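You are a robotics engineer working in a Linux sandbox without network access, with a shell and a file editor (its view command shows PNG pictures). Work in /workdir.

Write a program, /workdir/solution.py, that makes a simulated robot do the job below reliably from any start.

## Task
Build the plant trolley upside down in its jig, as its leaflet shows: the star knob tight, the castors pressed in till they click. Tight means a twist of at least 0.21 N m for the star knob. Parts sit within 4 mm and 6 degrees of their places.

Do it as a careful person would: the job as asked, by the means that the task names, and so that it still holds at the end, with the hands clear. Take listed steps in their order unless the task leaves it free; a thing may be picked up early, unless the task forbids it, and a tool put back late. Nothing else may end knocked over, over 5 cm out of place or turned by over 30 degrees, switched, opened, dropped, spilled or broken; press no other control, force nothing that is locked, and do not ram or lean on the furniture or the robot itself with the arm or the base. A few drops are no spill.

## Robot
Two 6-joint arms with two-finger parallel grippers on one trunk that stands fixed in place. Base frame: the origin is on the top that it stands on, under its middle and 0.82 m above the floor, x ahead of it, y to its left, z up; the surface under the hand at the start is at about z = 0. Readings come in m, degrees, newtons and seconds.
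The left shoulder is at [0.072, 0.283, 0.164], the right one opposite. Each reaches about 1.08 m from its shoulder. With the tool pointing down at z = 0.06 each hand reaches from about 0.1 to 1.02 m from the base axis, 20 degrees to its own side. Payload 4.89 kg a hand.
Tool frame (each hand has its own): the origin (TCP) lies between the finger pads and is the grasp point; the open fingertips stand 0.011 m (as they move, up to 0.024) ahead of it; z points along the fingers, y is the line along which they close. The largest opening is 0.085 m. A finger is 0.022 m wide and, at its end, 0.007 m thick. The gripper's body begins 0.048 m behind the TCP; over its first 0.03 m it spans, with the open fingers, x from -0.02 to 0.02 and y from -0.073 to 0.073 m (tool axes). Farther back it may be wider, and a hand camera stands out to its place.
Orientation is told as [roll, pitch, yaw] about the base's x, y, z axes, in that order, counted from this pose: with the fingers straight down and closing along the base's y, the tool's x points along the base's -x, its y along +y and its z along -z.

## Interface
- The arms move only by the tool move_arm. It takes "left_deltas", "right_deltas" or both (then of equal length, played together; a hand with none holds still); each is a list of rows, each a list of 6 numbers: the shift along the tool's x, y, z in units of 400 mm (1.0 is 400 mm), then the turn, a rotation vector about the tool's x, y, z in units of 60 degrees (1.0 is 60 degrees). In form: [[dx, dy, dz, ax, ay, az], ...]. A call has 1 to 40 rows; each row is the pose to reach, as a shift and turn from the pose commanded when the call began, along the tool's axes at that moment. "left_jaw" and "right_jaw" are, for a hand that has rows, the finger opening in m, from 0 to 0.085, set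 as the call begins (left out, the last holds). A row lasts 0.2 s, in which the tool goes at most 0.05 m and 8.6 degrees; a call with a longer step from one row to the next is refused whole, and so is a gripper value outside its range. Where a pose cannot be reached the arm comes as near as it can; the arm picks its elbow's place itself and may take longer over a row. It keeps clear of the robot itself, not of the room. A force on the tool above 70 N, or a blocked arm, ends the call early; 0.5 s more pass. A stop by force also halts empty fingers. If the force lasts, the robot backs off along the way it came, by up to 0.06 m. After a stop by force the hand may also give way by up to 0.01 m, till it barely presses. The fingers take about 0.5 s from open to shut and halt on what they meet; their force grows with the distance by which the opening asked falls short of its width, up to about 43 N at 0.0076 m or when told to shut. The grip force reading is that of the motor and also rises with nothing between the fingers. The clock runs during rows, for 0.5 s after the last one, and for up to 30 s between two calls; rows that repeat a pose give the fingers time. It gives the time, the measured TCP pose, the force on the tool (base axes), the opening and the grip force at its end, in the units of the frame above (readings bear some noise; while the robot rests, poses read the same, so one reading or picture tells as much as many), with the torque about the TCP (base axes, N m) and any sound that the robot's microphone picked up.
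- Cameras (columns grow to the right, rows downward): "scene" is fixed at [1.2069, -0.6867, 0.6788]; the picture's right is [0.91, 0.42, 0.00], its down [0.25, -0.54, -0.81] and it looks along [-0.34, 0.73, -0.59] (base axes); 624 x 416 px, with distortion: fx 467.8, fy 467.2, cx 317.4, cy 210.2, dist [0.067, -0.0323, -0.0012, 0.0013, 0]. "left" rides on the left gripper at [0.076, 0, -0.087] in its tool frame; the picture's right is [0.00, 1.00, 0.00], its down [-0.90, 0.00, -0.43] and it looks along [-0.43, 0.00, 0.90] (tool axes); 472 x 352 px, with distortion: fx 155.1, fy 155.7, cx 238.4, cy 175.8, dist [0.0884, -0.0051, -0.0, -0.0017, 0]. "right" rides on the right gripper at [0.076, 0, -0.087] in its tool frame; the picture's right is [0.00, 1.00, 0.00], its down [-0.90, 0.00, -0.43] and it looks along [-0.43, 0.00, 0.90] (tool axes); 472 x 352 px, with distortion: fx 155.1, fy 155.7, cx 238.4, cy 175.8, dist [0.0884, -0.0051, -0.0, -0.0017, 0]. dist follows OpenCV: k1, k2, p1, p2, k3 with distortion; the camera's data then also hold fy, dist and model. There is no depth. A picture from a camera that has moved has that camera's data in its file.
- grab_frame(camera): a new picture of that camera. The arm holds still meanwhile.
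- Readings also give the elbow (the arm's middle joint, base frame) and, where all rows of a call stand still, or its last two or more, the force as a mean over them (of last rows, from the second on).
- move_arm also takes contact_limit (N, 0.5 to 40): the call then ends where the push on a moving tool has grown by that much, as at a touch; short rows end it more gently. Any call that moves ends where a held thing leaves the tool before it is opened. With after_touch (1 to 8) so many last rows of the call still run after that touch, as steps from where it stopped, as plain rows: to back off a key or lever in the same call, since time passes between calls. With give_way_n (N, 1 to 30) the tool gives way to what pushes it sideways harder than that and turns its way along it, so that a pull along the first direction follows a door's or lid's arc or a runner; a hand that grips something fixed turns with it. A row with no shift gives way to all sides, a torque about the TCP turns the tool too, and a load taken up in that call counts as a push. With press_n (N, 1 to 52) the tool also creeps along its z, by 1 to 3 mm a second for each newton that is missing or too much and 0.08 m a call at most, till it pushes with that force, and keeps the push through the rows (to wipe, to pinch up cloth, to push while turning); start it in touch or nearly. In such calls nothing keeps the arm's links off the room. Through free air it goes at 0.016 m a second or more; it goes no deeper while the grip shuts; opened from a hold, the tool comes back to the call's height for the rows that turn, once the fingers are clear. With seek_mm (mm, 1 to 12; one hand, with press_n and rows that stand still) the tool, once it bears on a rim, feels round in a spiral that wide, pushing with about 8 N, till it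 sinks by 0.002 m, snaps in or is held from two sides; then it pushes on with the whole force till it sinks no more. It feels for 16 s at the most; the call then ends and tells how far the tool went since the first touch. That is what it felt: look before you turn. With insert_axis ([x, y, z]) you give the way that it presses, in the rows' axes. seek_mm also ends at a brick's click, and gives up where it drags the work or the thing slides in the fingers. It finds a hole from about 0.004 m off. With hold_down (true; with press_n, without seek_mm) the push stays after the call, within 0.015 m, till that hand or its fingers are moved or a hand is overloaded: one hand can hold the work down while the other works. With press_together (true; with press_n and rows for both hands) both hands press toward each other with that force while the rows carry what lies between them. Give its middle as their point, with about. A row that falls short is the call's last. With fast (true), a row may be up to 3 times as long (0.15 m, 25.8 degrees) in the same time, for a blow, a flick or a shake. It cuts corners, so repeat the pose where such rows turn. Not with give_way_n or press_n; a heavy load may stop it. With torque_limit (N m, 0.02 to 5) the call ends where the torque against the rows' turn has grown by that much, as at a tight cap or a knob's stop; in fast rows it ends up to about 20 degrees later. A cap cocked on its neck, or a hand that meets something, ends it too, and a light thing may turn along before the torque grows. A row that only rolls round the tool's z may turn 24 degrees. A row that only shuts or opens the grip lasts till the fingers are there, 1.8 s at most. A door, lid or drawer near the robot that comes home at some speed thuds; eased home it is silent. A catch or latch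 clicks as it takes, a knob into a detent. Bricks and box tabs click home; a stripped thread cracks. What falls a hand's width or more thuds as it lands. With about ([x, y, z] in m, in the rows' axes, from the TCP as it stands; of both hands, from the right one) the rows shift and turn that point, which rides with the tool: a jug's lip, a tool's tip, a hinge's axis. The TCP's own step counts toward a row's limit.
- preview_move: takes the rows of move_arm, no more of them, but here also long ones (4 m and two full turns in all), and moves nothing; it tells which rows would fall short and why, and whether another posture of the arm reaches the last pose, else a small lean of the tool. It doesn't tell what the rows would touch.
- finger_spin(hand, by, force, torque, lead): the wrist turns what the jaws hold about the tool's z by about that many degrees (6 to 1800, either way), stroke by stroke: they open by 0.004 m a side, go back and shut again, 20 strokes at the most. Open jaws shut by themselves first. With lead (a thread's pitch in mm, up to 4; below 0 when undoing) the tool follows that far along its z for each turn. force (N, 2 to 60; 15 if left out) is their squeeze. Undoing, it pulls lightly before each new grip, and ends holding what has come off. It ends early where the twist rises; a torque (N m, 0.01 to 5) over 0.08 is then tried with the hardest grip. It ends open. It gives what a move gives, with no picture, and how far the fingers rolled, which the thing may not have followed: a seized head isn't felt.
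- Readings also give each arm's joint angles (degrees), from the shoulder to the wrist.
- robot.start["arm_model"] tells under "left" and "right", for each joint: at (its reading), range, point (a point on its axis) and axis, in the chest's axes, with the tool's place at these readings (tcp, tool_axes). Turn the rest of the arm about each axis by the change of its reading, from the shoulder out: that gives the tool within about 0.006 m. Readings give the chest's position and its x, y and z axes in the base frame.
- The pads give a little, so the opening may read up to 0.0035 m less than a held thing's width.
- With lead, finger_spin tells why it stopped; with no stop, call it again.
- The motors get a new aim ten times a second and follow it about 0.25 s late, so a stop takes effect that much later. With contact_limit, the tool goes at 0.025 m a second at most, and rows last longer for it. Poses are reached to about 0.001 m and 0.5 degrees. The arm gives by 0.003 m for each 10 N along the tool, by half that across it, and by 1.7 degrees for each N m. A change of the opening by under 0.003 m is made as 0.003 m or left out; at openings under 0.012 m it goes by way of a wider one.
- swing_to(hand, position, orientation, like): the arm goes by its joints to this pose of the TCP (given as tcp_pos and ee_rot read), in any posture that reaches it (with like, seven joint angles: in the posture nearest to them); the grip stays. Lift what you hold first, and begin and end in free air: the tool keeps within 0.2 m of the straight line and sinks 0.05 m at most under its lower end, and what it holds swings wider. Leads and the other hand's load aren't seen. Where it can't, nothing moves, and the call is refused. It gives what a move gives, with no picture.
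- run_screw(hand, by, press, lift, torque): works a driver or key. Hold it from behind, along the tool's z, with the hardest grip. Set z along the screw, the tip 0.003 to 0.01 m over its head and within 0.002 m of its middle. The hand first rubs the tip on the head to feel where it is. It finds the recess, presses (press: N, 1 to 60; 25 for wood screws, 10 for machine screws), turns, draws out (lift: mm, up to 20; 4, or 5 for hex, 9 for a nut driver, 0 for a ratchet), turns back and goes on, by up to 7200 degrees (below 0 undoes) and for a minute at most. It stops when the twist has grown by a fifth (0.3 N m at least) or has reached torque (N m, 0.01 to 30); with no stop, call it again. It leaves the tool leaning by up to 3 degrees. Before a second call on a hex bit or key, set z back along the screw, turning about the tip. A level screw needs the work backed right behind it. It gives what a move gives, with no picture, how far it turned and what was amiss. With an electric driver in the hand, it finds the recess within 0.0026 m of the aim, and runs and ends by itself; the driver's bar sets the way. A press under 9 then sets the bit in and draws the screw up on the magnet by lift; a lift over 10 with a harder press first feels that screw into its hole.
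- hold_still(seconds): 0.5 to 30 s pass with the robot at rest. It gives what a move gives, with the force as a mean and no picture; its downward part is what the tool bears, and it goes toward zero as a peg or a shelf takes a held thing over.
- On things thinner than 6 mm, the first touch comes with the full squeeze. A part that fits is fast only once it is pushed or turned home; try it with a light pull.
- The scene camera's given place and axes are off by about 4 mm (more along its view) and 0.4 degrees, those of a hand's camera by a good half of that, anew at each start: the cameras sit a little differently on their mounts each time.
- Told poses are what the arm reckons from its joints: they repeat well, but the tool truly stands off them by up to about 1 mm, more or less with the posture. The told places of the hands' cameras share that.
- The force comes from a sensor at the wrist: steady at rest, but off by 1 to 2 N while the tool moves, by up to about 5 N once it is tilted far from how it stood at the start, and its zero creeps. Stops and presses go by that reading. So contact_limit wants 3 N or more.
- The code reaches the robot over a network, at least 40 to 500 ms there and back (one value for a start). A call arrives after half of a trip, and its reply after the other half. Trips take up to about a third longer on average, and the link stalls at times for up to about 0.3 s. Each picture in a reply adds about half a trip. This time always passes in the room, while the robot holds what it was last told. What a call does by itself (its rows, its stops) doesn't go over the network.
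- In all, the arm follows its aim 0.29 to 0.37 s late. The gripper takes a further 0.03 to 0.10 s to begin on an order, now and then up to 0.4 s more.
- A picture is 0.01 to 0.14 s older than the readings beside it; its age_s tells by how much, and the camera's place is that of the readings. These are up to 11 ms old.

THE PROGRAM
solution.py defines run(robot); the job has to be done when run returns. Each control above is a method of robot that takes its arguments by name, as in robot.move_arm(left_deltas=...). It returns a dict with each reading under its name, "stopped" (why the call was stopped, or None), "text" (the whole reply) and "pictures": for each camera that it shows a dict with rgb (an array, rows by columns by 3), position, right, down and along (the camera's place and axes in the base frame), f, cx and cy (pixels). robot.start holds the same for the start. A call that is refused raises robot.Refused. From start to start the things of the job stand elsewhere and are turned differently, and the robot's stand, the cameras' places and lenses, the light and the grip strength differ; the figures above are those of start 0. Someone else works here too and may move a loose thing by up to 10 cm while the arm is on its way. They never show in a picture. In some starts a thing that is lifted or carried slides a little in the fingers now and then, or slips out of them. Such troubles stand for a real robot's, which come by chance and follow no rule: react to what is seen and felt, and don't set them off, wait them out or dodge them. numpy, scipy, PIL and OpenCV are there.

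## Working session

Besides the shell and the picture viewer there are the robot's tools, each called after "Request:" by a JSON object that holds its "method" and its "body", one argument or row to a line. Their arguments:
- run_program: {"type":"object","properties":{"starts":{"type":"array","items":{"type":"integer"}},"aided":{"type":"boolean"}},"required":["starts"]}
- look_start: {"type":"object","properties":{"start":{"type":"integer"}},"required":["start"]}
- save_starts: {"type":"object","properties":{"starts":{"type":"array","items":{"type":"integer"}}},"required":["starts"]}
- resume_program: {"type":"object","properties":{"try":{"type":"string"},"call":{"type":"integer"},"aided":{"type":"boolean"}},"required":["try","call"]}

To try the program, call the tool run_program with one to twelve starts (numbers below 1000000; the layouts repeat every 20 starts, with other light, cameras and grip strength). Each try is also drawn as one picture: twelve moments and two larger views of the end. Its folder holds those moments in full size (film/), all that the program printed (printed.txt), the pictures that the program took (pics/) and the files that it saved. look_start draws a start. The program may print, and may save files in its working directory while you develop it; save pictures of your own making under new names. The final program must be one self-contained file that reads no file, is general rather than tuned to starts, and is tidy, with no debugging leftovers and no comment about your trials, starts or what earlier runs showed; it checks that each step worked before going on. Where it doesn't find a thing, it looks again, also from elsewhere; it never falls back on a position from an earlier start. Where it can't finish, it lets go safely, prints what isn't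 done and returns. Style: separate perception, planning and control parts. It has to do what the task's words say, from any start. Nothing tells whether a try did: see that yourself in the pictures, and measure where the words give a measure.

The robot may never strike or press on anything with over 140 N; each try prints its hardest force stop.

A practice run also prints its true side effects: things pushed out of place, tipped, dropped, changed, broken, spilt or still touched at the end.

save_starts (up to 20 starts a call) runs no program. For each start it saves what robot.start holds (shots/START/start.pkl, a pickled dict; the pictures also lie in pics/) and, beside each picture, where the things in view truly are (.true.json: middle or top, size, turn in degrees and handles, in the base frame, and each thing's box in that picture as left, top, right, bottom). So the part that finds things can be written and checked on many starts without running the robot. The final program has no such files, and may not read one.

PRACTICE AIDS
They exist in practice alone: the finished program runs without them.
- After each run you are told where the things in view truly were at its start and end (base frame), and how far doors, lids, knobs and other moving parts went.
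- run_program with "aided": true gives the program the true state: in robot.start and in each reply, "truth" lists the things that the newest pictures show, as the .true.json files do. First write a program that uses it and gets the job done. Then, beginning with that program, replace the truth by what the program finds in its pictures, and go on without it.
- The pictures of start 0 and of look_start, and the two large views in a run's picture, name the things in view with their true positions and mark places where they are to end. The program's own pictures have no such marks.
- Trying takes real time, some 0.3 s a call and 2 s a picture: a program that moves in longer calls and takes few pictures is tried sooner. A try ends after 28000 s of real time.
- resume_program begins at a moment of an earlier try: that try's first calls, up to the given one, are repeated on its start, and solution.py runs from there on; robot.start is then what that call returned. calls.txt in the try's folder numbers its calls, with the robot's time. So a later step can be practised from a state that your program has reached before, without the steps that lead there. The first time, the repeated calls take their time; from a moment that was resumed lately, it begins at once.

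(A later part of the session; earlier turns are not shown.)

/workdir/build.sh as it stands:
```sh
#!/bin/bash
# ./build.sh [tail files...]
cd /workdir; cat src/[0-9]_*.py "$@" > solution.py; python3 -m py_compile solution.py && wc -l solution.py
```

```bash
cd /workdir && cat src/4_job.py && cat dev/tail.py
```

```text
# ======================================================================================
# The job
# ======================================================================================

ROUNDS = 14                     # moves and mishaps that one part may take
KNOB_TORQUE, KNOB_LEAD = 0.32, 1.0
MOST_PRESS = 46.0
FROM_ABOVE = (-0.04, 0.0, -0.18)        # the tool's offsets from a point that its camera is to show
FROM_NEAR = (-0.04, 0.0, -0.1)
FROM_ASIDE = (0.02, 0.0, -0.075)
THREE_SIDES = (110, 0, -110)


def find_bench(robot, hands):
    """The kit's board and its leaflet, from the scene camera."""
    picture = robot.start['pictures']['scene']
    for _ in range(3):
        view = View.of_scene(picture)
        board = find_board(view)
        if board:
            view.balance(board)
            leaflet = find_leaflet(view, board)
            if leaflet:
                return World(board, leaflet)
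        for hand in hands.values():
            hand.glide(shifted(hand.aim, (0, 0.05 * np.sign(place(hand.aim)[1]), 0.06)))
        picture = robot.grab_frame(camera='scene')['pictures']['scene']
    raise Stuck('the kit and its leaflet were not found')


class Scout:
    """Finds the kit's parts at the start, and again whenever one is not where it was."""

    def __init__(self, station):
        self.station, self.planner, self.world = station, station.planner, station.world

    def scan(self, stations, across):
        """Pictures along the board, looking one way on the way out and the other on the way back."""
        points = list(carried(self.world.board.pose, [(across, along, 0.0) for along in stations]))
        return [view for yaw, way in ((90, 1), (-90, -1)) for point in points[::way]
                for view in self.station.views_of(point, [yaw], FROM_ABOVE)]

    def rescans(self):
        return (self.scan((-0.36, -0.2, 0.0, 0.2, 0.36), across) for across in (0.04, -0.07))

    def calibrate(self, side, views, marks):
        """Finds how a hand's camera sits, by looking at holes from three sides till the sightings agree."""
        points = sorted((place(pose) for _, pose in marks), key=lambda point: self.planner.viewpoints(side, point, THREE_SIDES, FROM_NEAR)[1])
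        for point in points[:3]:
            views += self.station.views_of(point, THREE_SIDES, FROM_NEAR, [side])
            self.station.mounts[side], sightings, scatter = calibrate(views, marks)
            if sightings >= 8 and scatter < 0.35:
                break

    def take_stock(self, views):
        """Adds the parts that the pictures show to the list. Tells whether the kit is complete."""
        world = self.world
        for kind in LOOSE_KINDS:
            for pose, match in find_parts(views, kind, world):
                along = abs(pose[:3, 0] @ world.board.pose[:3, 1]) > 0.95
                in_jig = kind is CROSS_BEAM and along and length((place(pose) - place(world.board.pose))[:2]) < 0.03
                part = Part(STUDDED_BEAM if in_jig else kind, pose, fitted=in_jig)
                room = all(other.box.distance(part.middle) > 0.005 for other in world.parts)
                if room and match > SURE_MATCH - 0.05 and len(world.all(part.kind)) < kind.count:
                    world.parts.append(part)
        return all(len(world.all(kind)) == kind.count for kind in LOOSE_KINDS + (STUDDED_BEAM,))

    def survey(self):
        world = self.world
        views = self.scan((-0.3, -0.1, 0.1, 0.3), -0.02)
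        marks = find_marks(views, world)
        if not marks:
            raise Stuck('no part of the kit was found')
        for side in SIDES[::-1]:
            self.calibrate(side, [view for view in views if view.side == side], marks)
        leaflet_on_board = inverse(world.board.pose) @ world.leaflet.pose
        world.board.pose = fit_sheet(views, BOARD, world.board.pose)
        world.leaflet.pose = fit(views, LEAFLET, world.board.pose @ leaflet_on_board, (0.002, 0.003, 0, 0, 0, 0.5))[0]
        if not any(self.take_stock(views) for views in itertools.chain([views], self.rescans())) and not world.all(STUDDED_BEAM):
            raise Stuck('the studded beam was not found in its jig')
        world.add_fixtures()
        world.parts += [Part(kind, shifted(world.board.pose, 0.1 * UP), lost=True)
                        for kind in LOOSE_KINDS for _ in range(kind.count - len(world.all(kind)))]

    def study(self, part, spot):
        """Looks closely at a spot from three sides. Tells whether the part is there, and notes how it lies."""
        views = self.station.views_of(spot, THREE_SIDES, FROM_ASIDE)
        if len(views) < 2:
            views += self.station.views_of(spot, (60, 170, -60), FROM_NEAR)
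        for point in stray_spots(views, part.kind, self.world, spot, 0.025)[:1]:
            pose, match = find_tumbled(views, part.kind, point, self.world)
            if match > LEAST_MATCH:
                part.pose, part.lost, part.astray = pose, False, True
        return not part.lost

    def search(self, part):
        """Looks for a part: where it last was, then round that place, then all over the board."""
        last, tried = part.middle, []
        if last[2] < self.world.floor + 0.06 and self.study(part, last):
            return
        around = (self.station.views_of(np.r_[last[:2], self.world.floor], (90, -90), FROM_ABOVE) for _ in range(1))
        for views in itertools.chain(around, self.rescans()):
            spots = stray_spots(views, part.kind, self.world, last, 0.25)
            for spot in [spot for spot in spots if all(length((spot - other)[:2]) > 0.015 for other in tried)][:4]:
                tried.append(spot)
                if self.study(part, spot):
                    return
        raise Stuck(f'the {part.kind.name} was not found')


class Fitter:
    """Brings parts into their seats one move at a time, planning anew after each."""

    def __init__(self, station, scout):
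        self.station, self.scout, self.planner, self.world = station, scout, station.planner, station.world

    def take(self, transfer):
        """Looks at a part and grips it."""
        hand, part, width = self.station.hands[transfer.side], transfer.part, transfer.grip.width
        self.station.go(hand, look_pose(transfer.pick), width + FINGER_PLAY)
        if not sight(self.station.look(hand), part, self.world):
            part.lost = True
            part.failed.append(transfer.pick)
            raise Setback(f'the {part.kind.name} is not where it was')
        clear = way_out(transfer.pick, part, width)
        hand.glide(shifted(transfer.pick, clear))
        hand.creep(place(transfer.pick) - place(hand.aim))
        if (place(hand.pose) - place(transfer.pick)) @ unit(clear) > 0.0025 or not hand.grasp(width):
            part.lost = True
            part.failed.append(transfer.pick)
            self.back_off(hand, part, width)
            raise Setback(f'the fingers missed the {part.kind.name}')
        part.failed.clear()
        hand.load, hand.clicks = Load(part, inverse(hand.pose) @ part.pose @ frame(yaw=transfer.turn), width), 0
        hand.load.hold, hand.load.match = find_gripped(self.station.look(hand), hand.pose, hand.load)
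        return hand

    def lift(self, hand):
        part = hand.load.part
        part.pose, part.astray = hand.pose @ hand.load.hold, True
        hand.glide(shifted(hand.aim, max(part.kind.travel + 0.015, self.world.floor + 0.045 - part.cloud[:, 2].min()) * UP))

    def back_off(self, hand, part, width):
        """Opens the fingers and takes them clear of a part."""
        hand.relax()
        hand.set_fingers(width + FINGER_PLAY)
        hand.glide(shifted(hand.aim, way_out(hand.pose, part, width)))

    def let_go(self, hand):
        width, part = hand.load.width, hand.unload()
        self.back_off(hand, part, width)
        return part

    def put_down(self, hand):
        """Lowers the load onto whatever is under it and lets go."""
        hand.creep(-carried(hand.pose @ hand.load.hold, hand.load.part.kind.cloud)[:, 2].min() * UP)
        return self.let_go(hand)

    def drag(self, part):
        """Draws a part that the fingers can't get round into the open."""
        way = self.planner.drag(part)
        if way is None:
            raise Stuck(f'the {part.kind.name} is out of reach')
        hand, pose, shift = self.station.hands[way[0]], *way[1:]
        self.station.go(hand, shifted(pose, 0.03 * UP), 0.0)
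        part.lost = True
        part.failed.clear()
        if hand.creep(-0.045 * UP, 4.0):
            hand.wipe(shift)
        hand.glide(shifted(hand.aim, 0.04 * UP))

    def carry(self, hand, seat):
        """Carries the load near a seat and sees how it lies in the fingers. Gives the picture taken there."""
        load = hand.load
        self.station.go(hand, look_pose(seat.pose @ inverse(load.hold)))
        view = self.station.look(hand)
        before, load.hold = load.hold, find_held(view, hand.pose, load)
        load.part.pose = hand.pose @ load.hold
        if tilt(inverse(before) @ load.hold) > 4 or length(place(before) - place(load.hold)) > 0.007:
            load.doubts += 2 * (seat.kind is KNOB and seat.final)
            raise Setback(f'the {seat.kind.name} slid in the fingers')
        return view

    def set_down(self, hand, seat):
        """Leaves the load on the board. Unless it stands upright there, it may roll and has to be found again."""
        self.carry(hand, seat)
        hand.glide(shifted(seat.pose @ inverse(hand.load.hold), 0.012 * UP))
        part = self.put_down(hand)
        if tilt(seat.pose) < 1:
            part.pose, part.lost = frame(*place(part.pose)[:2], place(seat.pose)[2], heading(part.pose)), False

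    def insert(self, hand, seat):
        """Lowers the load into a seat: a guard a little outside and then home, a knob just onto its bolt."""
        load, kind = hand.load, seat.kind
        sight_seat(self.carry(hand, seat), seat, self.world)
        goal, outward = seat.pose @ inverse(load.hold), seat.pose[:3, 0]
        for height in (0.012, 0.004):
            hand.glide(shifted(goal, 0.002 * outward * (kind is GUARD) + (kind.travel + height) * UP))
        if kind is KNOB:
            hand.creep(-0.012 * UP)
            hand.seek(3)
        elif not hand.lower(place(goal)[2] + (0 if seat.final else 0.006), kind.slack, 2 if kind is GUARD else 3):
            load.doubts += 1
            raise Setback(f'the {kind.name} did not go in')
        if kind is GUARD:
            hand.creep(outward * ((place(goal) - place(hand.pose)) @ outward - 0.001) + 0.001 * UP, 6.0)

    def stamp(self, hand, castor):
        """Presses a castor home with the fingertips on its tyres. Tells whether it clicked."""
        axle = carried(castor.pose, [AXLE])[0]
        on_tyres = shifted(hand.aim, axle - place(hand.aim)) @ frame(z=-TYRE_RADIUS - fingertip_reach(TYRE_GAP))
        hand.glide(shifted(on_tyres, 0.01 * UP), jaw=TYRE_GAP)
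        clicked = hand.creep(-0.018 * UP) and hand.press(MOST_PRESS + 8)
        hand.glide(shifted(on_tyres, 0.015 * UP))
        return clicked

    def finish(self, hand, seat, pose):
        """Makes the load fast in its seat if it needs that, lets go and checks that it is there."""
        part, kind, look = hand.load.part, seat.kind, look_pose(pose @ inverse(hand.load.hold))
        if kind is KNOB:
            hand.unload()
            part.fast = hand.screw(KNOB_TORQUE, KNOB_LEAD)
            self.back_off(hand, part, kind.width)
        else:
            part.fast = kind is CASTOR and hand.press(MOST_PRESS)
            self.let_go(hand)
        part.pose = pose
        if kind is CASTOR and not part.fast:
            part.fast = self.stamp(hand, part)
        self.station.go(hand, look)
        if not (sight(self.station.look(hand), part, self.world) and seat.holds(part)) or kind is KNOB and not part.fast:
            raise Setback(f'the {kind.name} does not seem to sit right')
        part.lost, part.fitted = False, True

    def fetch(self, seat):
        """Makes the next move with a part for a seat, with one that has gone astray first."""
        for part in self.world.parts:
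            if part.lost:
                self.scout.search(part)
        parts = self.world.loose(seat.kind)
        parts = [part for part in parts if part.astray][:1] or parts
        part = parts[0]
        if seat.holds(part) and (part.fast or seat.kind not in FASTENED_KINDS):
            part.fitted = True
        elif len(part.failed) > 2 or not (transfer := self.planner.transfer(parts, seat)):
            self.drag(part)
        elif seat.holds(part) and transfer.target.final:
            self.finish(self.take(transfer), seat, part.pose)
        else:
            hand = self.take(transfer)
            self.lift(hand)
            self.deliver(hand, transfer.target)

    def deliver(self, hand, seat):
        if seat is None:
            self.put_down(hand)
        elif seat.base is self.world.board:
            self.set_down(hand, seat)
        elif seat.final:
            self.insert(hand, seat)
            self.finish(hand, seat, seat.pose)
        else:
            self.insert(hand, seat)
            part = self.let_go(hand)
            part.pose, part.lost = shifted(seat.pose, 0.002 * UP), False

    def rise(self):
        for hand in self.station.hands.values():
            if hand.height < self.world.floor + 0.11:
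                with contextlib.suppress(Setback):
                    hand.glide(shifted(hand.aim, 0.035 * UP))

    def install(self, seat):
        """Fills a seat. Gives the part that is in it."""
        parts = self.world.loose(seat.kind)
        for _ in range(ROUNDS):
            try:
                hand = next((hand for hand in self.station.hands.values() if hand.load), None)
                if hand:
                    self.deliver(hand, self.planner.target(hand.side, hand.load, seat))
                else:
                    self.fetch(seat)
            except Setback as setback:
                print(f'Trying again: {setback}.')
                self.rise()
            for part in parts:
                if part.fitted:
                    return part
        raise Stuck(f'the {seat.kind.name} could not be fitted')

    def withdraw(self):
        """Puts down what is still held and takes both hands clear."""
        for hand in sorted(self.station.hands.values(), key=lambda hand: hand in self.station.parked):
            with contextlib.suppress(Setback):
                if hand.load:
                    self.put_down(hand)
                self.station.park(hand)


def build(fitter, world):
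    """The leaflet's steps, in their order."""
    studded = world.all(STUDDED_BEAM)[0]
    if studded.pose[:3, 0] @ world.board.pose[:3, 1] < 0:
        studded.pose = studded.pose @ frame(yaw=180)
    cross = fitter.install(Seat(CROSS_BEAM, studded, frame(yaw=90)))
    if cross.pose[:3, 0] @ studded.pose[:3, 1] < 0:
        cross.pose = cross.pose @ frame(yaw=180)
    fitter.install(Seat(WASHER, studded, frame(z=0.003)))
    fitter.install(Seat(KNOB, studded, frame(z=0.024)))
    ends = [(cross, 180), (studded, 0), (cross, 0), (studded, 180)]
    guards = [fitter.install(Seat(GUARD, beam, frame(yaw=yaw) @ frame(x=HOLE_PITCH, z=0.003))) for beam, yaw in ends]
    sockets = [fitter.install(Seat(SOCKET, guard, frame(z=0.006))) for guard in guards]
    for socket, (beam, _) in zip(sockets, ends):
        fitter.install(Seat(CASTOR, socket, frame(yaw=heading(beam.pose) - heading(socket.pose))))


def report(parts):
    done = [part.kind for part in parts if part.fitted and (part.fast or part.kind not in FASTENED_KINDS)]
    left = [f'{kind.count - done.count(kind)} x {kind.name}' for kind in LOOSE_KINDS if done.count(kind) < kind.count]
    print('Not done: ' + ', '.join(left) + '.' if left else 'The trolley is built.')


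def run(robot):
    hands = {side: Hand(robot, side) for side in SIDES}
    fitter = None
    try:
        world = find_bench(robot, hands)
        station = Station(hands, Planner(robot.start, world))
        fitter = Fitter(station, Scout(station))
        fitter.scout.survey()
        build(fitter, world)
    except (Stuck, Setback, robot.Refused) as trouble:
        print(f'Giving up: {trouble}.')
    if fitter:
        fitter.withdraw()
    report(fitter.world.parts if fitter else [])


# ---------------- DEV ONLY ----------------
import pickle, time, traceback, sys
np.set_printoptions(precision=1, suppress=True, linewidth=200)
LOG = []
class G: robot = None; station = None; world = None
NAMES = {'studded beam': 'studded beam', 'cross beam': 'cross beam', 'washer': 'wide washer', 'star knob': 'star knob', 'end guard': 'end guard', 'socket': 'castor socket', 'castor': 'twin castor'}
class Rec:
    def __init__(s, r): s.r = r; s.start = r.start; s.n = 0; s.truth = []; s.t = 0; s.last = None; s.calls = open('trace.txt', 'w'); s.log = open('log.txt', 'w'); s.Refused = r.Refused
    def __getattr__(s, name):
        def call(**kw):
            o = getattr(s.r, name)(**kw); s.n += 1
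            if name == 'grab_frame':
                s.truth = o.get('truth', []); print(s.n, name, kw, file=s.calls); return o
            s.t = o['time']; s.last = o
            side = kw.get('hand') or ('left' if 'left_deltas' in kw else 'right')
            extra = [l[:170] for l in o['text'].split('\n') if l and not l.startswith(('left_', 'right_', 'chest', 'time', 'left joints', 'right joints', 'truth')) and 'as much as was asked' not in l]
            k = {a: (len(b) if 'deltas' in a else round(b, 4) if isinstance(b, float) else b) for a, b in kw.items() if a != 'insert_axis'}
            print(s.n, '%.1f' % s.t, name, k, o[side + '_tcp_pos'], o[side + '_ee_rot'], 'F', o[side + '_ft_force'], 'T', o[side + '_torque'], 'w', o[side + '_width'], 'j7', o[side + '_joint angles'][6], extra or '', file=s.calls, flush=True)
            odd = [e for e in extra if not any(w in e for w in ('force on the tool changed', 'sank and bears', 'strokes', 'camera', 'picture', 'stops so far'))]
            if odd: say('   !', name, odd, loud=any(not any(w in e for w in ('since the first touch', 'fingers rolled', 'heard: snap', 'rose to the torque')) for e in odd))
            return o
        return call
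def say(*a, loud=False):
    for f in [G.robot.log] + [sys.stdout] * bool(loud): print('[%d %.0f]' % (G.robot.n, G.robot.t), *a, flush=True, file=f)
def mm(v): return np.round(np.asarray(v) * 1000, 1)
def nearest_truth(kind, pose):
    ts = [t for t in G.robot.truth if t['name'] == NAMES.get(kind.name)]
    return min(ts, key=lambda t: length(np.array(t['centre']) - Part(kind, pose).middle), default=None)
def truth_gap(kind, pose):
    t = nearest_truth(kind, pose)
    if t is None: return None
    d = np.array(t['centre']) - Part(kind, pose).middle - (0, 0, 0.006 * (kind is STUDDED_BEAM))
    return d, 0 if kind.turns is ROUND or kind is KNOB else (t['yaw'] - heading(pose) + 180 / len(kind.turns)) % (360 / len(kind.turns)) - 180 / len(kind.turns), t['tilt'] - tilt(pose)
def vs_truth(kind, pose):
    g = truth_gap(kind, pose)
    return '' if g is None else 'true-est %s dyaw %.0f dtilt %.0f' % (mm(g[0]), g[1], g[2])
def off(kind, pose):
    g = truth_gap(kind, pose); return g is not None and (length(g[0]) > 0.0045 or abs(g[1]) > 4 or abs(g[2]) > 4)
def wrap(cls, name):
    def deco(f):
        old = getattr(cls, name); setattr(cls, name, lambda self, *a, **k: f(old, self, *a, **k))
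    return deco
def wrapf(name):
    def deco(f):
        old = globals()[name]; globals()[name] = lambda *a, **k: f(old, *a, **k)
    return deco
def dump_part(p): return (p.kind.name, p.pose.copy(), p.fitted)
def pstr(pose): return '%s yaw %.0f tilt %.0f' % (mm(place(pose)), heading(pose), tilt(pose))
@wrap(Station, '__init__')
def _(old, self, *a): old(self, *a); G.station = self; G.world = self.world
@wrap(Hand, 'picture')
def _(old, self):
    pic = old(self); w = G.world; fr = sys._getframe(3)
    while fr.f_code.co_name in ('views_of', '<listcomp>', '<genexpr>', '<lambda>', '_'): fr = fr.f_back
    loc = fr.f_locals; part = loc.get('part'); seat = loc.get('seat')
    d = dict(pic); d['rgb'] = cv2.imencode('.png', np.asarray(pic['rgb']))[1]
    LOG.append(dict(n=G.robot.n, side=self.side, pic=d, tool=self.pose.copy(), opening=self.opening, tag={'take': 'grip' if self.load else 'pick', 'carry': 'put'}.get(fr.f_code.co_name, fr.f_code.co_name), mount=G.station.mounts[self.side].copy(),
                    load=(w.parts.index(self.load.part), self.load.hold.copy(), self.load.width) if self.load else None, truth=G.robot.truth, parts=[dump_part(p) for p in w.parts], lost=[p.lost for p in w.parts],
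                    fixtures=[(f.pose.copy(), f.kind.low, f.kind.high) for f in w.fixtures], spot=loc.get('spot'),
                    part=w.parts.index(part) if part in w.parts else None, seat=(w.parts.index(seat.base), seat.offset) if seat and seat.base in w.parts else None, board=w.board.pose.copy(), leaflet=w.leaflet.pose.copy()))
    return pic
@wrap(Scout, 'take_stock')
def _(old, self, views):
    r = old(self, views)
    say('stock', r, [(p.kind.name, np.round(place(p.pose)[:2], 3).tolist(), round(heading(p.pose))) for p in self.world.parts], loud=not r); return r
@wrap(Scout, 'survey')
def _(old, self):
    r = old(self); say('board', mm(place(self.world.board.pose)), 'leaflet', mm(place(self.world.leaflet.pose)), round(heading(self.world.leaflet.pose), 1)); return r
@wrapf('calibrate')
def _(old, views, marks):
    r = old(views, marks); say('mount', mm(r[0][:3]), np.round(np.degrees(r[0][3:]), 2).tolist(), r[1], '%.2f' % r[2], 'marks', len(marks)); return r
LAST = [0]
@wrapf('fit')
def _(old, *a, **k):
    r = old(*a, **k); LAST[0] = r[1]; return r
@wrapf('sight')
def _(old, view, part, *a, **k):
    before = part.pose.copy(); ok = old(view, part, *a, **k)
    say('sight', part.kind.name, ok, '%.2f' % LAST[0], 'moved', mm(place(part.pose) - place(before)), '%.1f' % wrapped(heading(part.pose) - heading(before)), vs_truth(part.kind, part.pose), loud=not ok or off(part.kind, part.pose))
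    return ok
@wrapf('find_held')
def _(old, view, tool, load):
    h = old(view, tool, load); r = h, tilt(inverse(load.hold) @ h) > 4 or length(place(h) - place(load.hold)) > 0.007; k = load.part.kind; best = max(DEBUG, key=lambda i: i[0])
    say('held', k.name, 'SLID' * bool(r[1]), 'nom %.2f best %.2f' % (DEBUG[0][0] - 0.17, best[0]), 'shift', mm(place(r[0]) - place(load.hold)), 'turn', np.degrees(twist_between(load.hold, r[0])[3:]), vs_truth(k, tool @ r[0]), loud=r[1] or best[0] < 0.5 or off(k, tool @ r[0])); return h
@wrapf('find_gripped')
def _(old, view, tool, load):
    r = old(view, tool, load); say('gripped', '%.2f' % DEBUG[0][0], 'shift', mm(place(r[0]) - place(load.hold)), vs_truth(load.part.kind, tool @ r[0])); return r
@wrapf('find_tumbled')
def _(old, views, kind, point, world):
    r = old(views, kind, point, world)
    say('tumbled', kind.name, 'at', mm(point), '->', pstr(r[0]), 'match %.2f cover %.2f' % (r[1], DEBUG[0][1]), vs_truth(kind, r[0]), loud=True); return r
@wrap(Hand, 'lower')
def _(old, self, height, *a):
    try: return old(self, height, *a)
    finally: say('lowered', mm(self.height - height))
@wrap(Planner, 'transfer')
def _(old, self, parts, seat):
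    t0 = time.time(); tr = old(self, parts, seat)
    if tr is None: say('== no transfer', seat.kind.name, loud=True)
    else: say('== plan', tr.part.kind.name, tr.side, pstr(tr.part.pose), 'cost %.1f' % tr.cost, 'plain' if tr.grip.plain else 'pinch %.0f' % (1000 * tr.grip.width), 'lean %.0f' % (180 - tilt(tr.pick)), '->', 'seat' if tr.target.final else 'stop', pstr(tr.target.pose), '%.0fs' % (time.time() - t0), loud=tr.part.astray and tr.cost > 12)
    return tr
@wrap(Planner, 'target')
def _(old, self, side, load, seat):
    r = old(self, side, load, seat); say('== target', load.doubts, r and ('seat' if r.final else 'stop', pstr(r.pose)), loud=True); return r
@wrap(Fitter, 'take')
def _(old, self, tr):
    h = old(self, tr); say('gripped w', h.opening); return h
@wrap(Fitter, 'drag')
def _(old, self, part):
    say('drag', part.kind.name, pstr(part.pose), loud=True); return old(self, part)
@wrap(Fitter, 'stamp')
def _(old, self, hand, part):
    r = old(self, hand, part); say('stamp', r, loud=True); return r
@wrap(Scout, 'study')
def _(old, self, part, spot):
    say('study', part.kind.name, mm(spot), loud=True); return old(self, part, spot)
@wrap(Scout, 'search')
def _(old, self, part):
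    try: return old(self, part)
    finally: say('searched', part.kind.name, not part.lost, pstr(part.pose), vs_truth(part.kind, part.pose), [(t['centre'], t['yaw'], t['tilt']) for t in [nearest_truth(part.kind, part.pose)] if t], loud=True)
@wrap(Setback, '__init__')
def _(old, self, *a): old(self, *a); say('setback:', *a)
@wrap(Hand, 'press')
def _(old, self, *a):
    z = self.height; r = old(self, *a); say('press', r, 'F', self.force, 'sank', mm(z - self.height), loud=not r); return r
_run = run
def run(robot):
    G.robot = Rec(robot); t0 = time.time()
    try: _run(G.robot)
    except Exception: traceback.print_exc(file=sys.stdout)
    finally:
        pickle.dump(LOG, open('log.pkl', 'wb')); say('real %.0f s, cpu %.0f s' % (time.time() - t0, time.process_time()), loud=True)
```

```bash
cd /workdir/dev && cat s8.py && cat reg.py && cat lib.py && cat runs.txt && cat ed.py
```

```text
from lib import *
RUNS=eval(open('/workdir/dev/runs.txt').read()); ims=[]
for r,st in RUNS:
    for e in runlog(r,st):
        if e['tag'] not in('pick','put','finish') or e['load'] or e['part'] is None: continue
        P=lparts(e); p=P[e['part']]
        if p.kind is not WASHER: continue
        v=lview(e).among([o for o in P if o is not p and p.box.distance(place(o.pose))<0.15]); q,m=fit([v],WASHER,sweep(v,WASHER,p.pose,0.005),LEVEL_SPREAD)
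        o=outline_of(v,WASHER,q); px=v.project(carried(q,o.points)); g,t=nearest_edges(v,px,o,1.5); rs=right_stuff(v,WASHER,px,o)
        print(st,e['tag'],'%.2f'%m,[(int(n),int((o.owners==n).sum()),round(t[o.owners==n].mean(),2),round((np.abs(g[o.owners==n])<1.1).mean(),2),round(rs[o.owners==n].mean(),2)) for n in np.unique(o.owners)])
        ims.append(overlay(v,[(WASHER,q)],8,20,label='%d %.2f'%(st,m)))
sheet(ims,4)
from lib import *
import collections
RUNS=eval(open('/workdir/dev/runs.txt').read())
def truth_of(e,k,q):
    ts=[t for t in e['truth'] if t['name']==NAMES[k.name]]; c=carried(q,[k.middle])[0]
    t=min(ts,key=lambda t:length(np.array(t['centre'])-c),default=None)
    return None if t is None or length(np.array(t['centre'])[:2]-c[:2])>0.012 else np.array(t['centre'])-c
acc=collections.defaultdict(list); low=[]
for r,st in RUNS:
    rows=[]
    for e in runlog(r,st):
        if e['tag'] not in('pick','put','finish'): continue
        P=lparts(e); v=lview(e)
        if e['load']:
            p=P[e['load'][0]]; p.pose=e['tool']@e['load'][1]
            pivot=frame(*place(e['tool']@frame(z=0.015)))@shifted(e['tool'],-place(e['tool']))
            q,m=fit([v],p.kind,p.pose,(0.001,0.002,0.0003,0.2,0.5,0.3),pivot,(5.,4.,3.,2.,1.5)); rows.append(('held '+p.kind.name,e,m,truth_of(e,p.kind,q)))
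            if not e['seat']: continue
            tag='seat '; p=P[e['seat'][0]]
        else: p=P[e['part']]; tag=e['tag']+' '
        w=v.among([o for o in P if o is not p and p.box.distance(place(o.pose))<0.15])
        q,m=fit([w],p.kind,sweep(w,p.kind,p.pose,0.005,range(0,72,8) if p.kind is KNOB else (0,)),LEVEL_SPREAD); rows.append((tag+p.kind.name,e,m,truth_of(e,p.kind,q)))
    off={s:np.median([d for _,e,m,d in rows if d is not None and e['side']==s] or [np.zeros(3)],axis=0) for s in SIDES}
    print(r,st,{s:mm(o) for s,o in off.items()})
    for n,e,m,d in rows:
        if d is None: continue
        err=length((d-off[e['side']])[:2])*1000; acc[n].append((m,err))
        if m<0.55 or err>2.2: low.append('%s/%s:%d %s %.2f %.1f'%(r,st,e['n'],n,m,err))
for n,a in sorted(acc.items()):
    a=np.array(a); print('%-20s n %2d match min %.2f mean %.2f  err mean %.2f max %.1f'%(n,len(a),a[:,0].min(),a[:,0].mean(),a[:,1].mean(),a[:,1].max()))
print('; '.join(low))
import glob, json, os, pickle, sys, cv2, numpy as np
src=''.join(open(f).read() for f in sorted(glob.glob('/workdir/src/[0-9]_*.py')))
open('/tmp/sol_dev.py','w').write(src); sys.path.insert(0,'/tmp')
from sol_dev import *
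import sol_dev as S
np.set_printoptions(precision=4,suppress=True,linewidth=170)
def load(f):
    d=json.load(open(f[:-4]+'.json')); d['rgb']=cv2.imread(f)[...,::-1]; return d
CAMT=CAMERA_IN_TOOL
BRD=Part(BOARD,frame(0.855,0.09,0.012))
def hview(f,w=0.085,mount=np.zeros(6)):
    v=View(load(f),mount); v.tool=v.told@inverse(CAMT); v.screens=[(v.tool,gripper_pieces(w))]; v.balance(BRD); return v
def overlay(v,items,sc=5,half=45,centre=None,label=''):
    if centre is None:
        k,p=items[0]; centre=v.project(carried(p,[(k.low+k.high)/2]))[0]
    x0,y0=np.round(centre-half).astype(int)
    M=np.array([[sc,0,(0.5-x0)*sc-0.5],[0,sc,(0.5-y0)*sc-0.5]],float)
    im=cv2.warpAffine(np.clip(v.rgb,0,255).astype(np.uint8)[...,::-1].copy(),M,(2*half*sc,2*half*sc),flags=cv2.INTER_CUBIC)
    for k,p in items:
        o=outline_of(v,k,p)
        if not len(o.points): continue
        px=v.project(carried(p,o.points)); g,t=nearest_edges(v,px,o,1.5)
        for q,gg,tt in zip(px,g,t):
            cv2.circle(im,tuple(int(a) for a in np.round(M@[q[0],q[1],1])),1,(0,255,255) if tt>0.5 and abs(gg)<0.9 else (0,0,255),-1)
    cv2.putText(im,label,(3,14),0,0.45,(255,0,255),1)
    return im
def sheet(ims,cols,out='/tmp/m.png'):
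    ims=list(ims); h=max(i.shape[0] for i in ims); w=max(i.shape[1] for i in ims)
    ims=[cv2.copyMakeBorder(i,0,h-i.shape[0],0,w-i.shape[1],0) for i in ims]
    while len(ims)%cols: ims.append(np.zeros_like(ims[0]))
    cv2.imwrite(out,np.vstack([np.hstack(ims[i:i+cols]) for i in range(0,len(ims),cols)]))
KINDS={k.name:k for k in LOOSE_KINDS+(STUDDED_BEAM,)}
NAMES = {'studded beam':'studded beam','cross beam': 'cross beam', 'washer': 'wide washer', 'star knob': 'star knob', 'end guard': 'end guard', 'socket': 'castor socket', 'castor': 'twin castor'}
def runlog(r,st='*'):
    d=glob.glob('/workdir/runs/%03d_start%s'%(r,st))[0]; L=pickle.load(open(d+'/log.pkl','rb'))
    for e in L: e['run']=r
    last={e['side']:e['mount'] for e in L}
    if r<=17:
        f='/tmp/mount_%d_%s.pkl'%(r,st)
        if not os.path.exists(f):
            for e in L: e['final']=np.zeros(6)
            E=[e for e in L if e['n']<45 and e['tag'] not in('pick','put','grip')][:14]; V=[lview(e) for e in E]
            marks=find_marks(V[:8],World(Part(BOARD,E[0]['board']),Part(LEAFLET,E[0]['leaflet'])))
            m={s:calibrate([v for v in V if v.side==s],marks) for s in SIDES}; print(r,st,[(mm(x[0][:3]),np.degrees(x[0][3:]).round(2),x[1:]) for x in m.values()])
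            pickle.dump({s:m[s][0] for s in SIDES},open(f,'wb'))
        last=pickle.load(open(f,'rb'))
    for e in L: e['final']=last[e['side']]
    return L
def lview(e,final=True):
    d=dict(e['pic']); d['rgb']=cv2.imdecode(d['rgb'],1)
    v=View.of_hand(d,e['tool'],e['opening'],e['final'] if final else e['mount'],e['side']); v.balance(Part(BOARD,e['board'])); return v
def lparts(e): return [Part(KINDS[n],p.copy(),f) for n,p,f in e['parts']]
def mm(v): return np.round(np.asarray(v)*1000,1)
[(14,100),(14,101),(14,102),(14,103),(15,104),(17,105),(17,106)]
import os; os.chdir('/workdir')
H,P,G,C,J=['src/'+f for f in ('0_head.py','1_perception.py','2_planning.py','3_control.py','4_job.py')]
def sub(f,a,b,n=1):
    s=open(f).read(); assert s.count(a)>=1,(f,a); open(f,'w').write(s.replace(a,b) if n==0 else s.replace(a,b,n))
def between(f,a,b,new):
    s=open(f).read(); i=s.index(a); j=s.index(b,i) if b else len(s); open(f,'w').write(s[:i]+new+s[j:])
```

```bash
cd /workdir/dev && python3 s8.py
```

```text
100 pick 0.63 [(0, 13, np.float64(1.0), np.float64(0.15), np.float64(1.0)), (3, 58, np.float64(0.89), np.float64(0.98), np.float64(1.0))]
100 put 0.93 [(0, 13, np.float64(0.89), np.float64(0.92), np.float64(1.0)), (3, 57, np.float64(1.0), np.float64(1.0), np.float64(1.0))]
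101 pick 0.62 [(0, 12, np.float64(1.0), np.float64(0.0), np.float64(1.0)), (3, 55, np.float64(0.9), np.float64(0.98), np.float64(1.0))]
101 put 0.89 [(0, 12, np.float64(0.95), np.float64(0.75), np.float64(1.0)), (3, 55, np.float64(1.0), np.float64(1.0), np.float64(1.0))]
102 pick 0.47 [(0, 12, np.float64(1.0), np.float64(0.0), np.float64(1.0)), (3, 55, np.float64(0.82), np.float64(0.93), np.float64(1.0))]
103 pick 0.60 [(0, 13, np.float64(1.0), np.float64(0.0), np.float64(1.0)), (3, 56, np.float64(0.94), np.float64(1.0), np.float64(1.0))]
103 put 0.82 [(0, 13, np.float64(1.0), np.float64(0.54), np.float64(1.0)), (3, 56, np.float64(1.0), np.float64(1.0), np.float64(1.0))]
104 pick 0.90 [(0, 13, np.float64(1.0), np.float64(0.85), np.float64(1.0)), (3, 49, np.float64(0.94), np.float64(0.98), np.float64(1.0))]
105 pick 0.82 [(0, 13, np.float64(1.0), np.float64(0.38), np.float64(1.0)), (3, 58, np.float64(0.95), np.float64(0.98), np.float64(1.0))]
105 finish 0.91 [(0, 13, np.float64(0.93), np.float64(0.85), np.float64(1.0)), (3, 57, np.float64(1.0), np.float64(1.0), np.float64(1.0))]
106 pick 0.60 [(0, 13, np.float64(1.0), np.float64(0.15), np.float64(1.0)), (3, 56, np.float64(0.86), np.float64(0.96), np.float64(1.0))]
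106 finish 0.87 [(0, 13, np.float64(0.9), np.float64(0.69), np.float64(1.0)), (3, 55, np.float64(1.0), np.float64(1.0), np.float64(1.0))]
```

View /tmp/m.png

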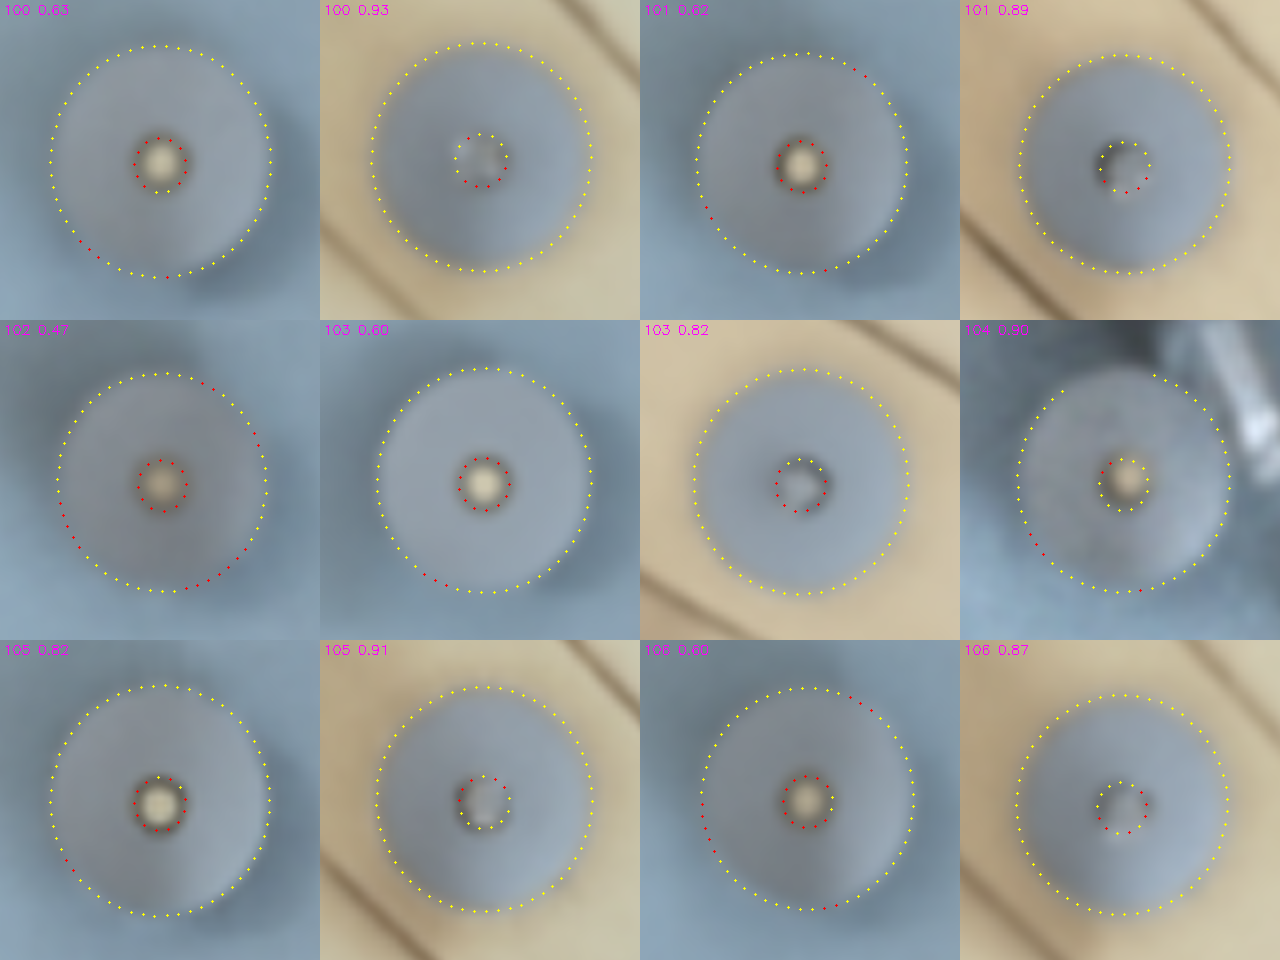

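```bash
cd /workdir/dev && for r in 0.0038 0.0041 0.0044; do for c in LIGHTER ANY; do sed -i -E "s/Piece\(circle\(0.00[0-9]+, z\), 'steel', [A-Z]+, hole=True\)/Piece(circle($r, z), 'steel', $c, hole=True)/" ../src/0_head.py; echo $r $c $(python3 s8.py | awk '{print $3}'); done; done
```

```text
0.0038 LIGHTER 0.93 0.84 0.94 0.87 0.83 0.96 0.98 0.84 0.97 0.96 0.91 0.89
0.0038 ANY 0.76 0.94 0.54 0.92 0.70 0.57 0.93 0.90 0.71 0.94 0.68 0.88
0.0041 LIGHTER 0.93 0.84 0.94 0.87 0.86 0.96 0.98 0.91 0.97 0.96 0.91 0.89
0.0041 ANY 0.88 0.95 0.83 0.92 0.85 0.91 0.96 0.85 0.81 0.88 0.91 0.90
0.0044 LIGHTER 0.93 0.83 0.94 0.87 0.86 0.96 0.98 0.91 0.97 0.96 0.92 0.87
0.0044 ANY 0.93 0.94 0.94 0.93 0.86 0.96 0.98 0.91 0.97 0.93 0.92 0.90
```

```bash
cd /workdir/dev && sed -i -E "s/Piece\(circle\(0.00[0-9]+, z\), 'steel', [A-Z]+, hole=True\)/Piece(circle(0.0043, z), 'steel', ANY, hole=True)/" ../src/0_head.py; python3 s8.py | awk '{print $3}' | xargs; python3 reg.py; cat q6.py; python3 q6.py 14 100 102 2>&1 | tail -20
```

```text
0.94 0.95 0.91 0.92 0.86 0.96 0.98 0.88 0.92 0.93 0.91 0.94
14 100 {'left': array([ 0.1,  0.1, -0. ]), 'right': array([-0.3, -0.2,  0. ])}
14 101 {'left': array([ 0.1,  0.1, -0. ]), 'right': array([-0.1, -0.1, -0. ])}
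14 102 {'left': array([-0.4,  0. ,  0.9]), 'right': array([ 0.3, -0.5,  0.5])}
14 103 {'left': array([-0.4,  0. ,  0. ]), 'right': array([ 0.2, -0.4,  0. ])}
15 104 {'left': array([-0.2,  0. ,  0.5]), 'right': array([0.2, 0.3, 0. ])}
17 105 {'left': array([ 0.6, -1. , -0. ]), 'right': array([-0.1,  0.7,  0. ])}
17 106 {'left': array([-0.4, -0.2, -0. ]), 'right': array([-0.2,  0.7,  0. ])}
finish castor        n  8 match min 0.70 mean 0.85  err mean 0.61 max 1.2
finish cross beam    n  2 match min 1.00 mean 1.00  err mean 0.82 max 1.2
finish end guard     n 11 match min 0.97 mean 0.99  err mean 0.52 max 0.9
finish socket        n  9 match min 0.98 mean 1.00  err mean 0.52 max 0.9
finish star knob     n  2 match min 1.00 mean 1.00  err mean 1.02 max 1.3
finish washer        n  2 match min 0.93 mean 0.94  err mean 0.54 max 0.6
held castor          n 18 match min 0.36 mean 0.75  err mean 1.17 max 2.9
held cross beam      n  7 match min 0.90 mean 0.93  err mean 0.51 max 0.9
held end guard       n 27 match min 0.52 mean 0.77  err mean 0.80 max 2.3
held socket          n 21 match min 0.60 mean 0.82  err mean 0.75 max 1.4
held star knob       n  5 match min 0.49 mean 0.59  err mean 1.34 max 2.2
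held washer          n  6 match min 0.71 mean 0.81  err mean 0.74 max 1.4
pick castor          n 21 match min 0.79 mean 0.87  err mean 0.64 max 1.5
pick cross beam      n  7 match min 0.91 mean 0.96  err mean 0.18 max 0.3
pick end guard       n 38 match min 0.95 mean 0.99  err mean 0.49 max 1.5
pick socket          n 25 match min 0.95 mean 1.00  err mean 0.40 max 1.1
pick star knob       n  6 match min 0.98 mean 1.00  err mean 1.08 max 1.7
pick washer          n  7 match min 0.86 mean 0.91  err mean 0.41 max 1.0
put castor           n  7 match min 0.66 mean 0.83  err mean 0.75 max 1.1
put cross beam       n  5 match min 0.97 mean 0.99  err mean 0.83 max 1.5
put end guard        n 12 match min 0.99 mean 0.99  err mean 0.59 max 1.2
put socket           n 11 match min 0.95 mean 1.00  err mean 0.37 max 0.9
put star knob        n  3 match min 0.99 mean 1.00  err mean 1.42 max 1.8
put washer           n  3 match min 0.92 mean 0.95  err mean 0.41 max 0.5
seat cross beam      n 11 match min 0.79 mean 0.89  err mean 0.54 max 1.0
seat end guard       n 22 match min 0.99 mean 1.00  err mean 0.43 max 0.9
seat socket          n 17 match min 0.94 mean 0.99  err mean 0.39 max 0.9
seat studded beam    n 24 match min 0.68 mean 0.89  err mean 0.58 max 2.1
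14/100:80 held star knob 0.52 1.3; 14/101:323 held castor 0.36 1.9; 14/103:77 held star knob 0.49 2.2; 17/105:160 held end guard 0.65 2.3; 17/105:438 held castor 0.72 2.9; 17/106:184 held end guard 0.52 0.7
from lib import *
import time
from p4 import world
T=world(0.59,0.1)
for st in map(int,sys.argv[2:]):
    L=[e for e in runlog(int(sys.argv[1]),st) if e['n']<45][:14]
    e=L[0]; W=World(Part(BOARD,e['board']),Part(LEAFLET,e['leaflet'])); views=[lview(x,False) for x in L]
    t0=time.time(); marks=find_marks(views[:8],W); print(st,'marks',len(marks),[(k.name[0],round(min(length(place(p)-place(q.pose@frame(x=x))) for q in T.parts for x in((-0.115,0.115) if 'beam' in q.kind.name else (0,)))*1000)) for k,p in marks],'%.0fs'%(time.time()-t0))
    for side in SIDES:
        m=calibrate([v for v,x in zip(views,L) if x['side']==side],marks); print('  ',side,mm(m[0][:3]),np.degrees(m[0][3:]).round(2),m[1:])
    views=views[:8]
    old=W.board.pose; W.board.pose=fit_sheet(views,BOARD,old); W.leaflet.pose=W.board.pose@inverse(old)@W.leaflet.pose
    l2=fit([v for v in views],LEAFLET,W.leaflet.pose,(0.004,0.004,0,0,0,1),reaches=(4.,3.,2.))
    print('   board',mm(place(old)),mm(place(W.board.pose)),'leaf',mm(place(W.leaflet.pose)),mm(place(l2[0])),round(heading(l2[0]),1),round(l2[1],2))
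    for k in LOOSE_KINDS:
        t0=time.time(); f=find_parts(views,k,W); s=''
        for p,m in f:
            t=min([q for q in T.parts if q.kind is k or (k is CROSS_BEAM and q.kind is STUDDED_BEAM)],key=lambda q:length(place(q.pose)-place(p)))
            d=length(place(t.pose)-place(p)); dy=0 if k.turns is ROUND or k is KNOB else abs((heading(p)-heading(t.pose)+180/len(k.turns))%(360/len(k.turns))-180/len(k.turns))
            s+=' %.2f%s'%(m,'#%d'%T.parts.index(t) if d<0.008 and dy<10 else '!!(%.0f,%.0f)'%(d*1000,dy))
        print('   %-10s %.0fs'%(k.name,time.time()-t0),s)
100 marks 10 [('s', 3), ('s', 3), ('h', 6), ('h', 7), ('h', 6), ('h', 7), ('h', 5), ('h', 8), ('h', 2), ('h', 5)] 14s
   left [-0.  -0.8  4.4] [-0.06 -0.2  -0.21] (11, 0.042435628950229905)
   right [3.  2.3 2.5] [-0.21  0.2  -0.32] (24, 0.053991805587706665)
   board [854.7  87.7  12. ] [854.8  90.4  12. ] leaf [679.9  75.5  -0. ] [673.6  77.4  -0. ] 2.6 0.37
   cross beam 6s  0.98#0 0.96#1
   washer     4s  0.88#2 0.88#2 0.53!!(90,0) 0.51!!(104,0)
   star knob  10s  0.86#3
   end guard  8s  0.94#4 0.92#5 0.88#6 0.84#7 0.83#7
   socket     7s  0.92#8 0.92#9 0.92#10 0.89#11 0.65!!(200,0) 0.63!!(263,0) 0.62!!(238,0) 0.55!!(191,0) 0.55!!(211,0)
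   castor     41s  0.79#12 0.79#12 0.79#14 0.78#14 0.78#14 0.75#13 0.72#15 0.71#15
102 marks 9 [('h', 2), ('h', 3), ('h', 2), ('h', 3), ('h', 2), ('h', 5), ('h', 2), ('h', 5), ('h', 105)] 12s
   left [ 1.2 -0.8 -6.6] [0.22 0.01 0.09] (13, 0.09537212938620598)
   right [ 1.  -0.8  1.5] [0.1  0.07 0.17] (26, 0.07597359402660686)
   board [849.1  89.3  12. ] [855.   89.8  12. ] leaf [685.  74.   0.] [679.1  70.8   0. ] -1.0 0.75
   cross beam 6s  0.99#0 0.91#1
   washer     4s  0.92#2 0.92#2 0.55!!(99,0) 0.52!!(127,0) 0.52!!(198,0) 0.52!!(96,0) 0.51!!(101,0)
   star knob  11s  0.79#3 0.79#3 0.78#3 0.78#3
   end guard  8s  0.95#4 0.93#5 0.84#6 0.84#6 0.83#7 0.82#7
   socket     7s  0.91#10 0.90#9 0.89#8 0.89#11 0.66!!(264,0) 0.61!!(304,0) 0.61!!(229,0) 0.61!!(251,0) 0.59!!(201,0) 0.59!!(214,0) 0.58!!(257,0) 0.54!!(205,0) 0.52!!(295,0)
   castor     54s  0.76#12 0.76#12 0.74#14 0.73#14 0.72#14 0.71#13 0.71#15 0.69#15
```

```bash
cd /workdir && ./build.sh dev/tail.py
```

```text
2035 solution.py
```

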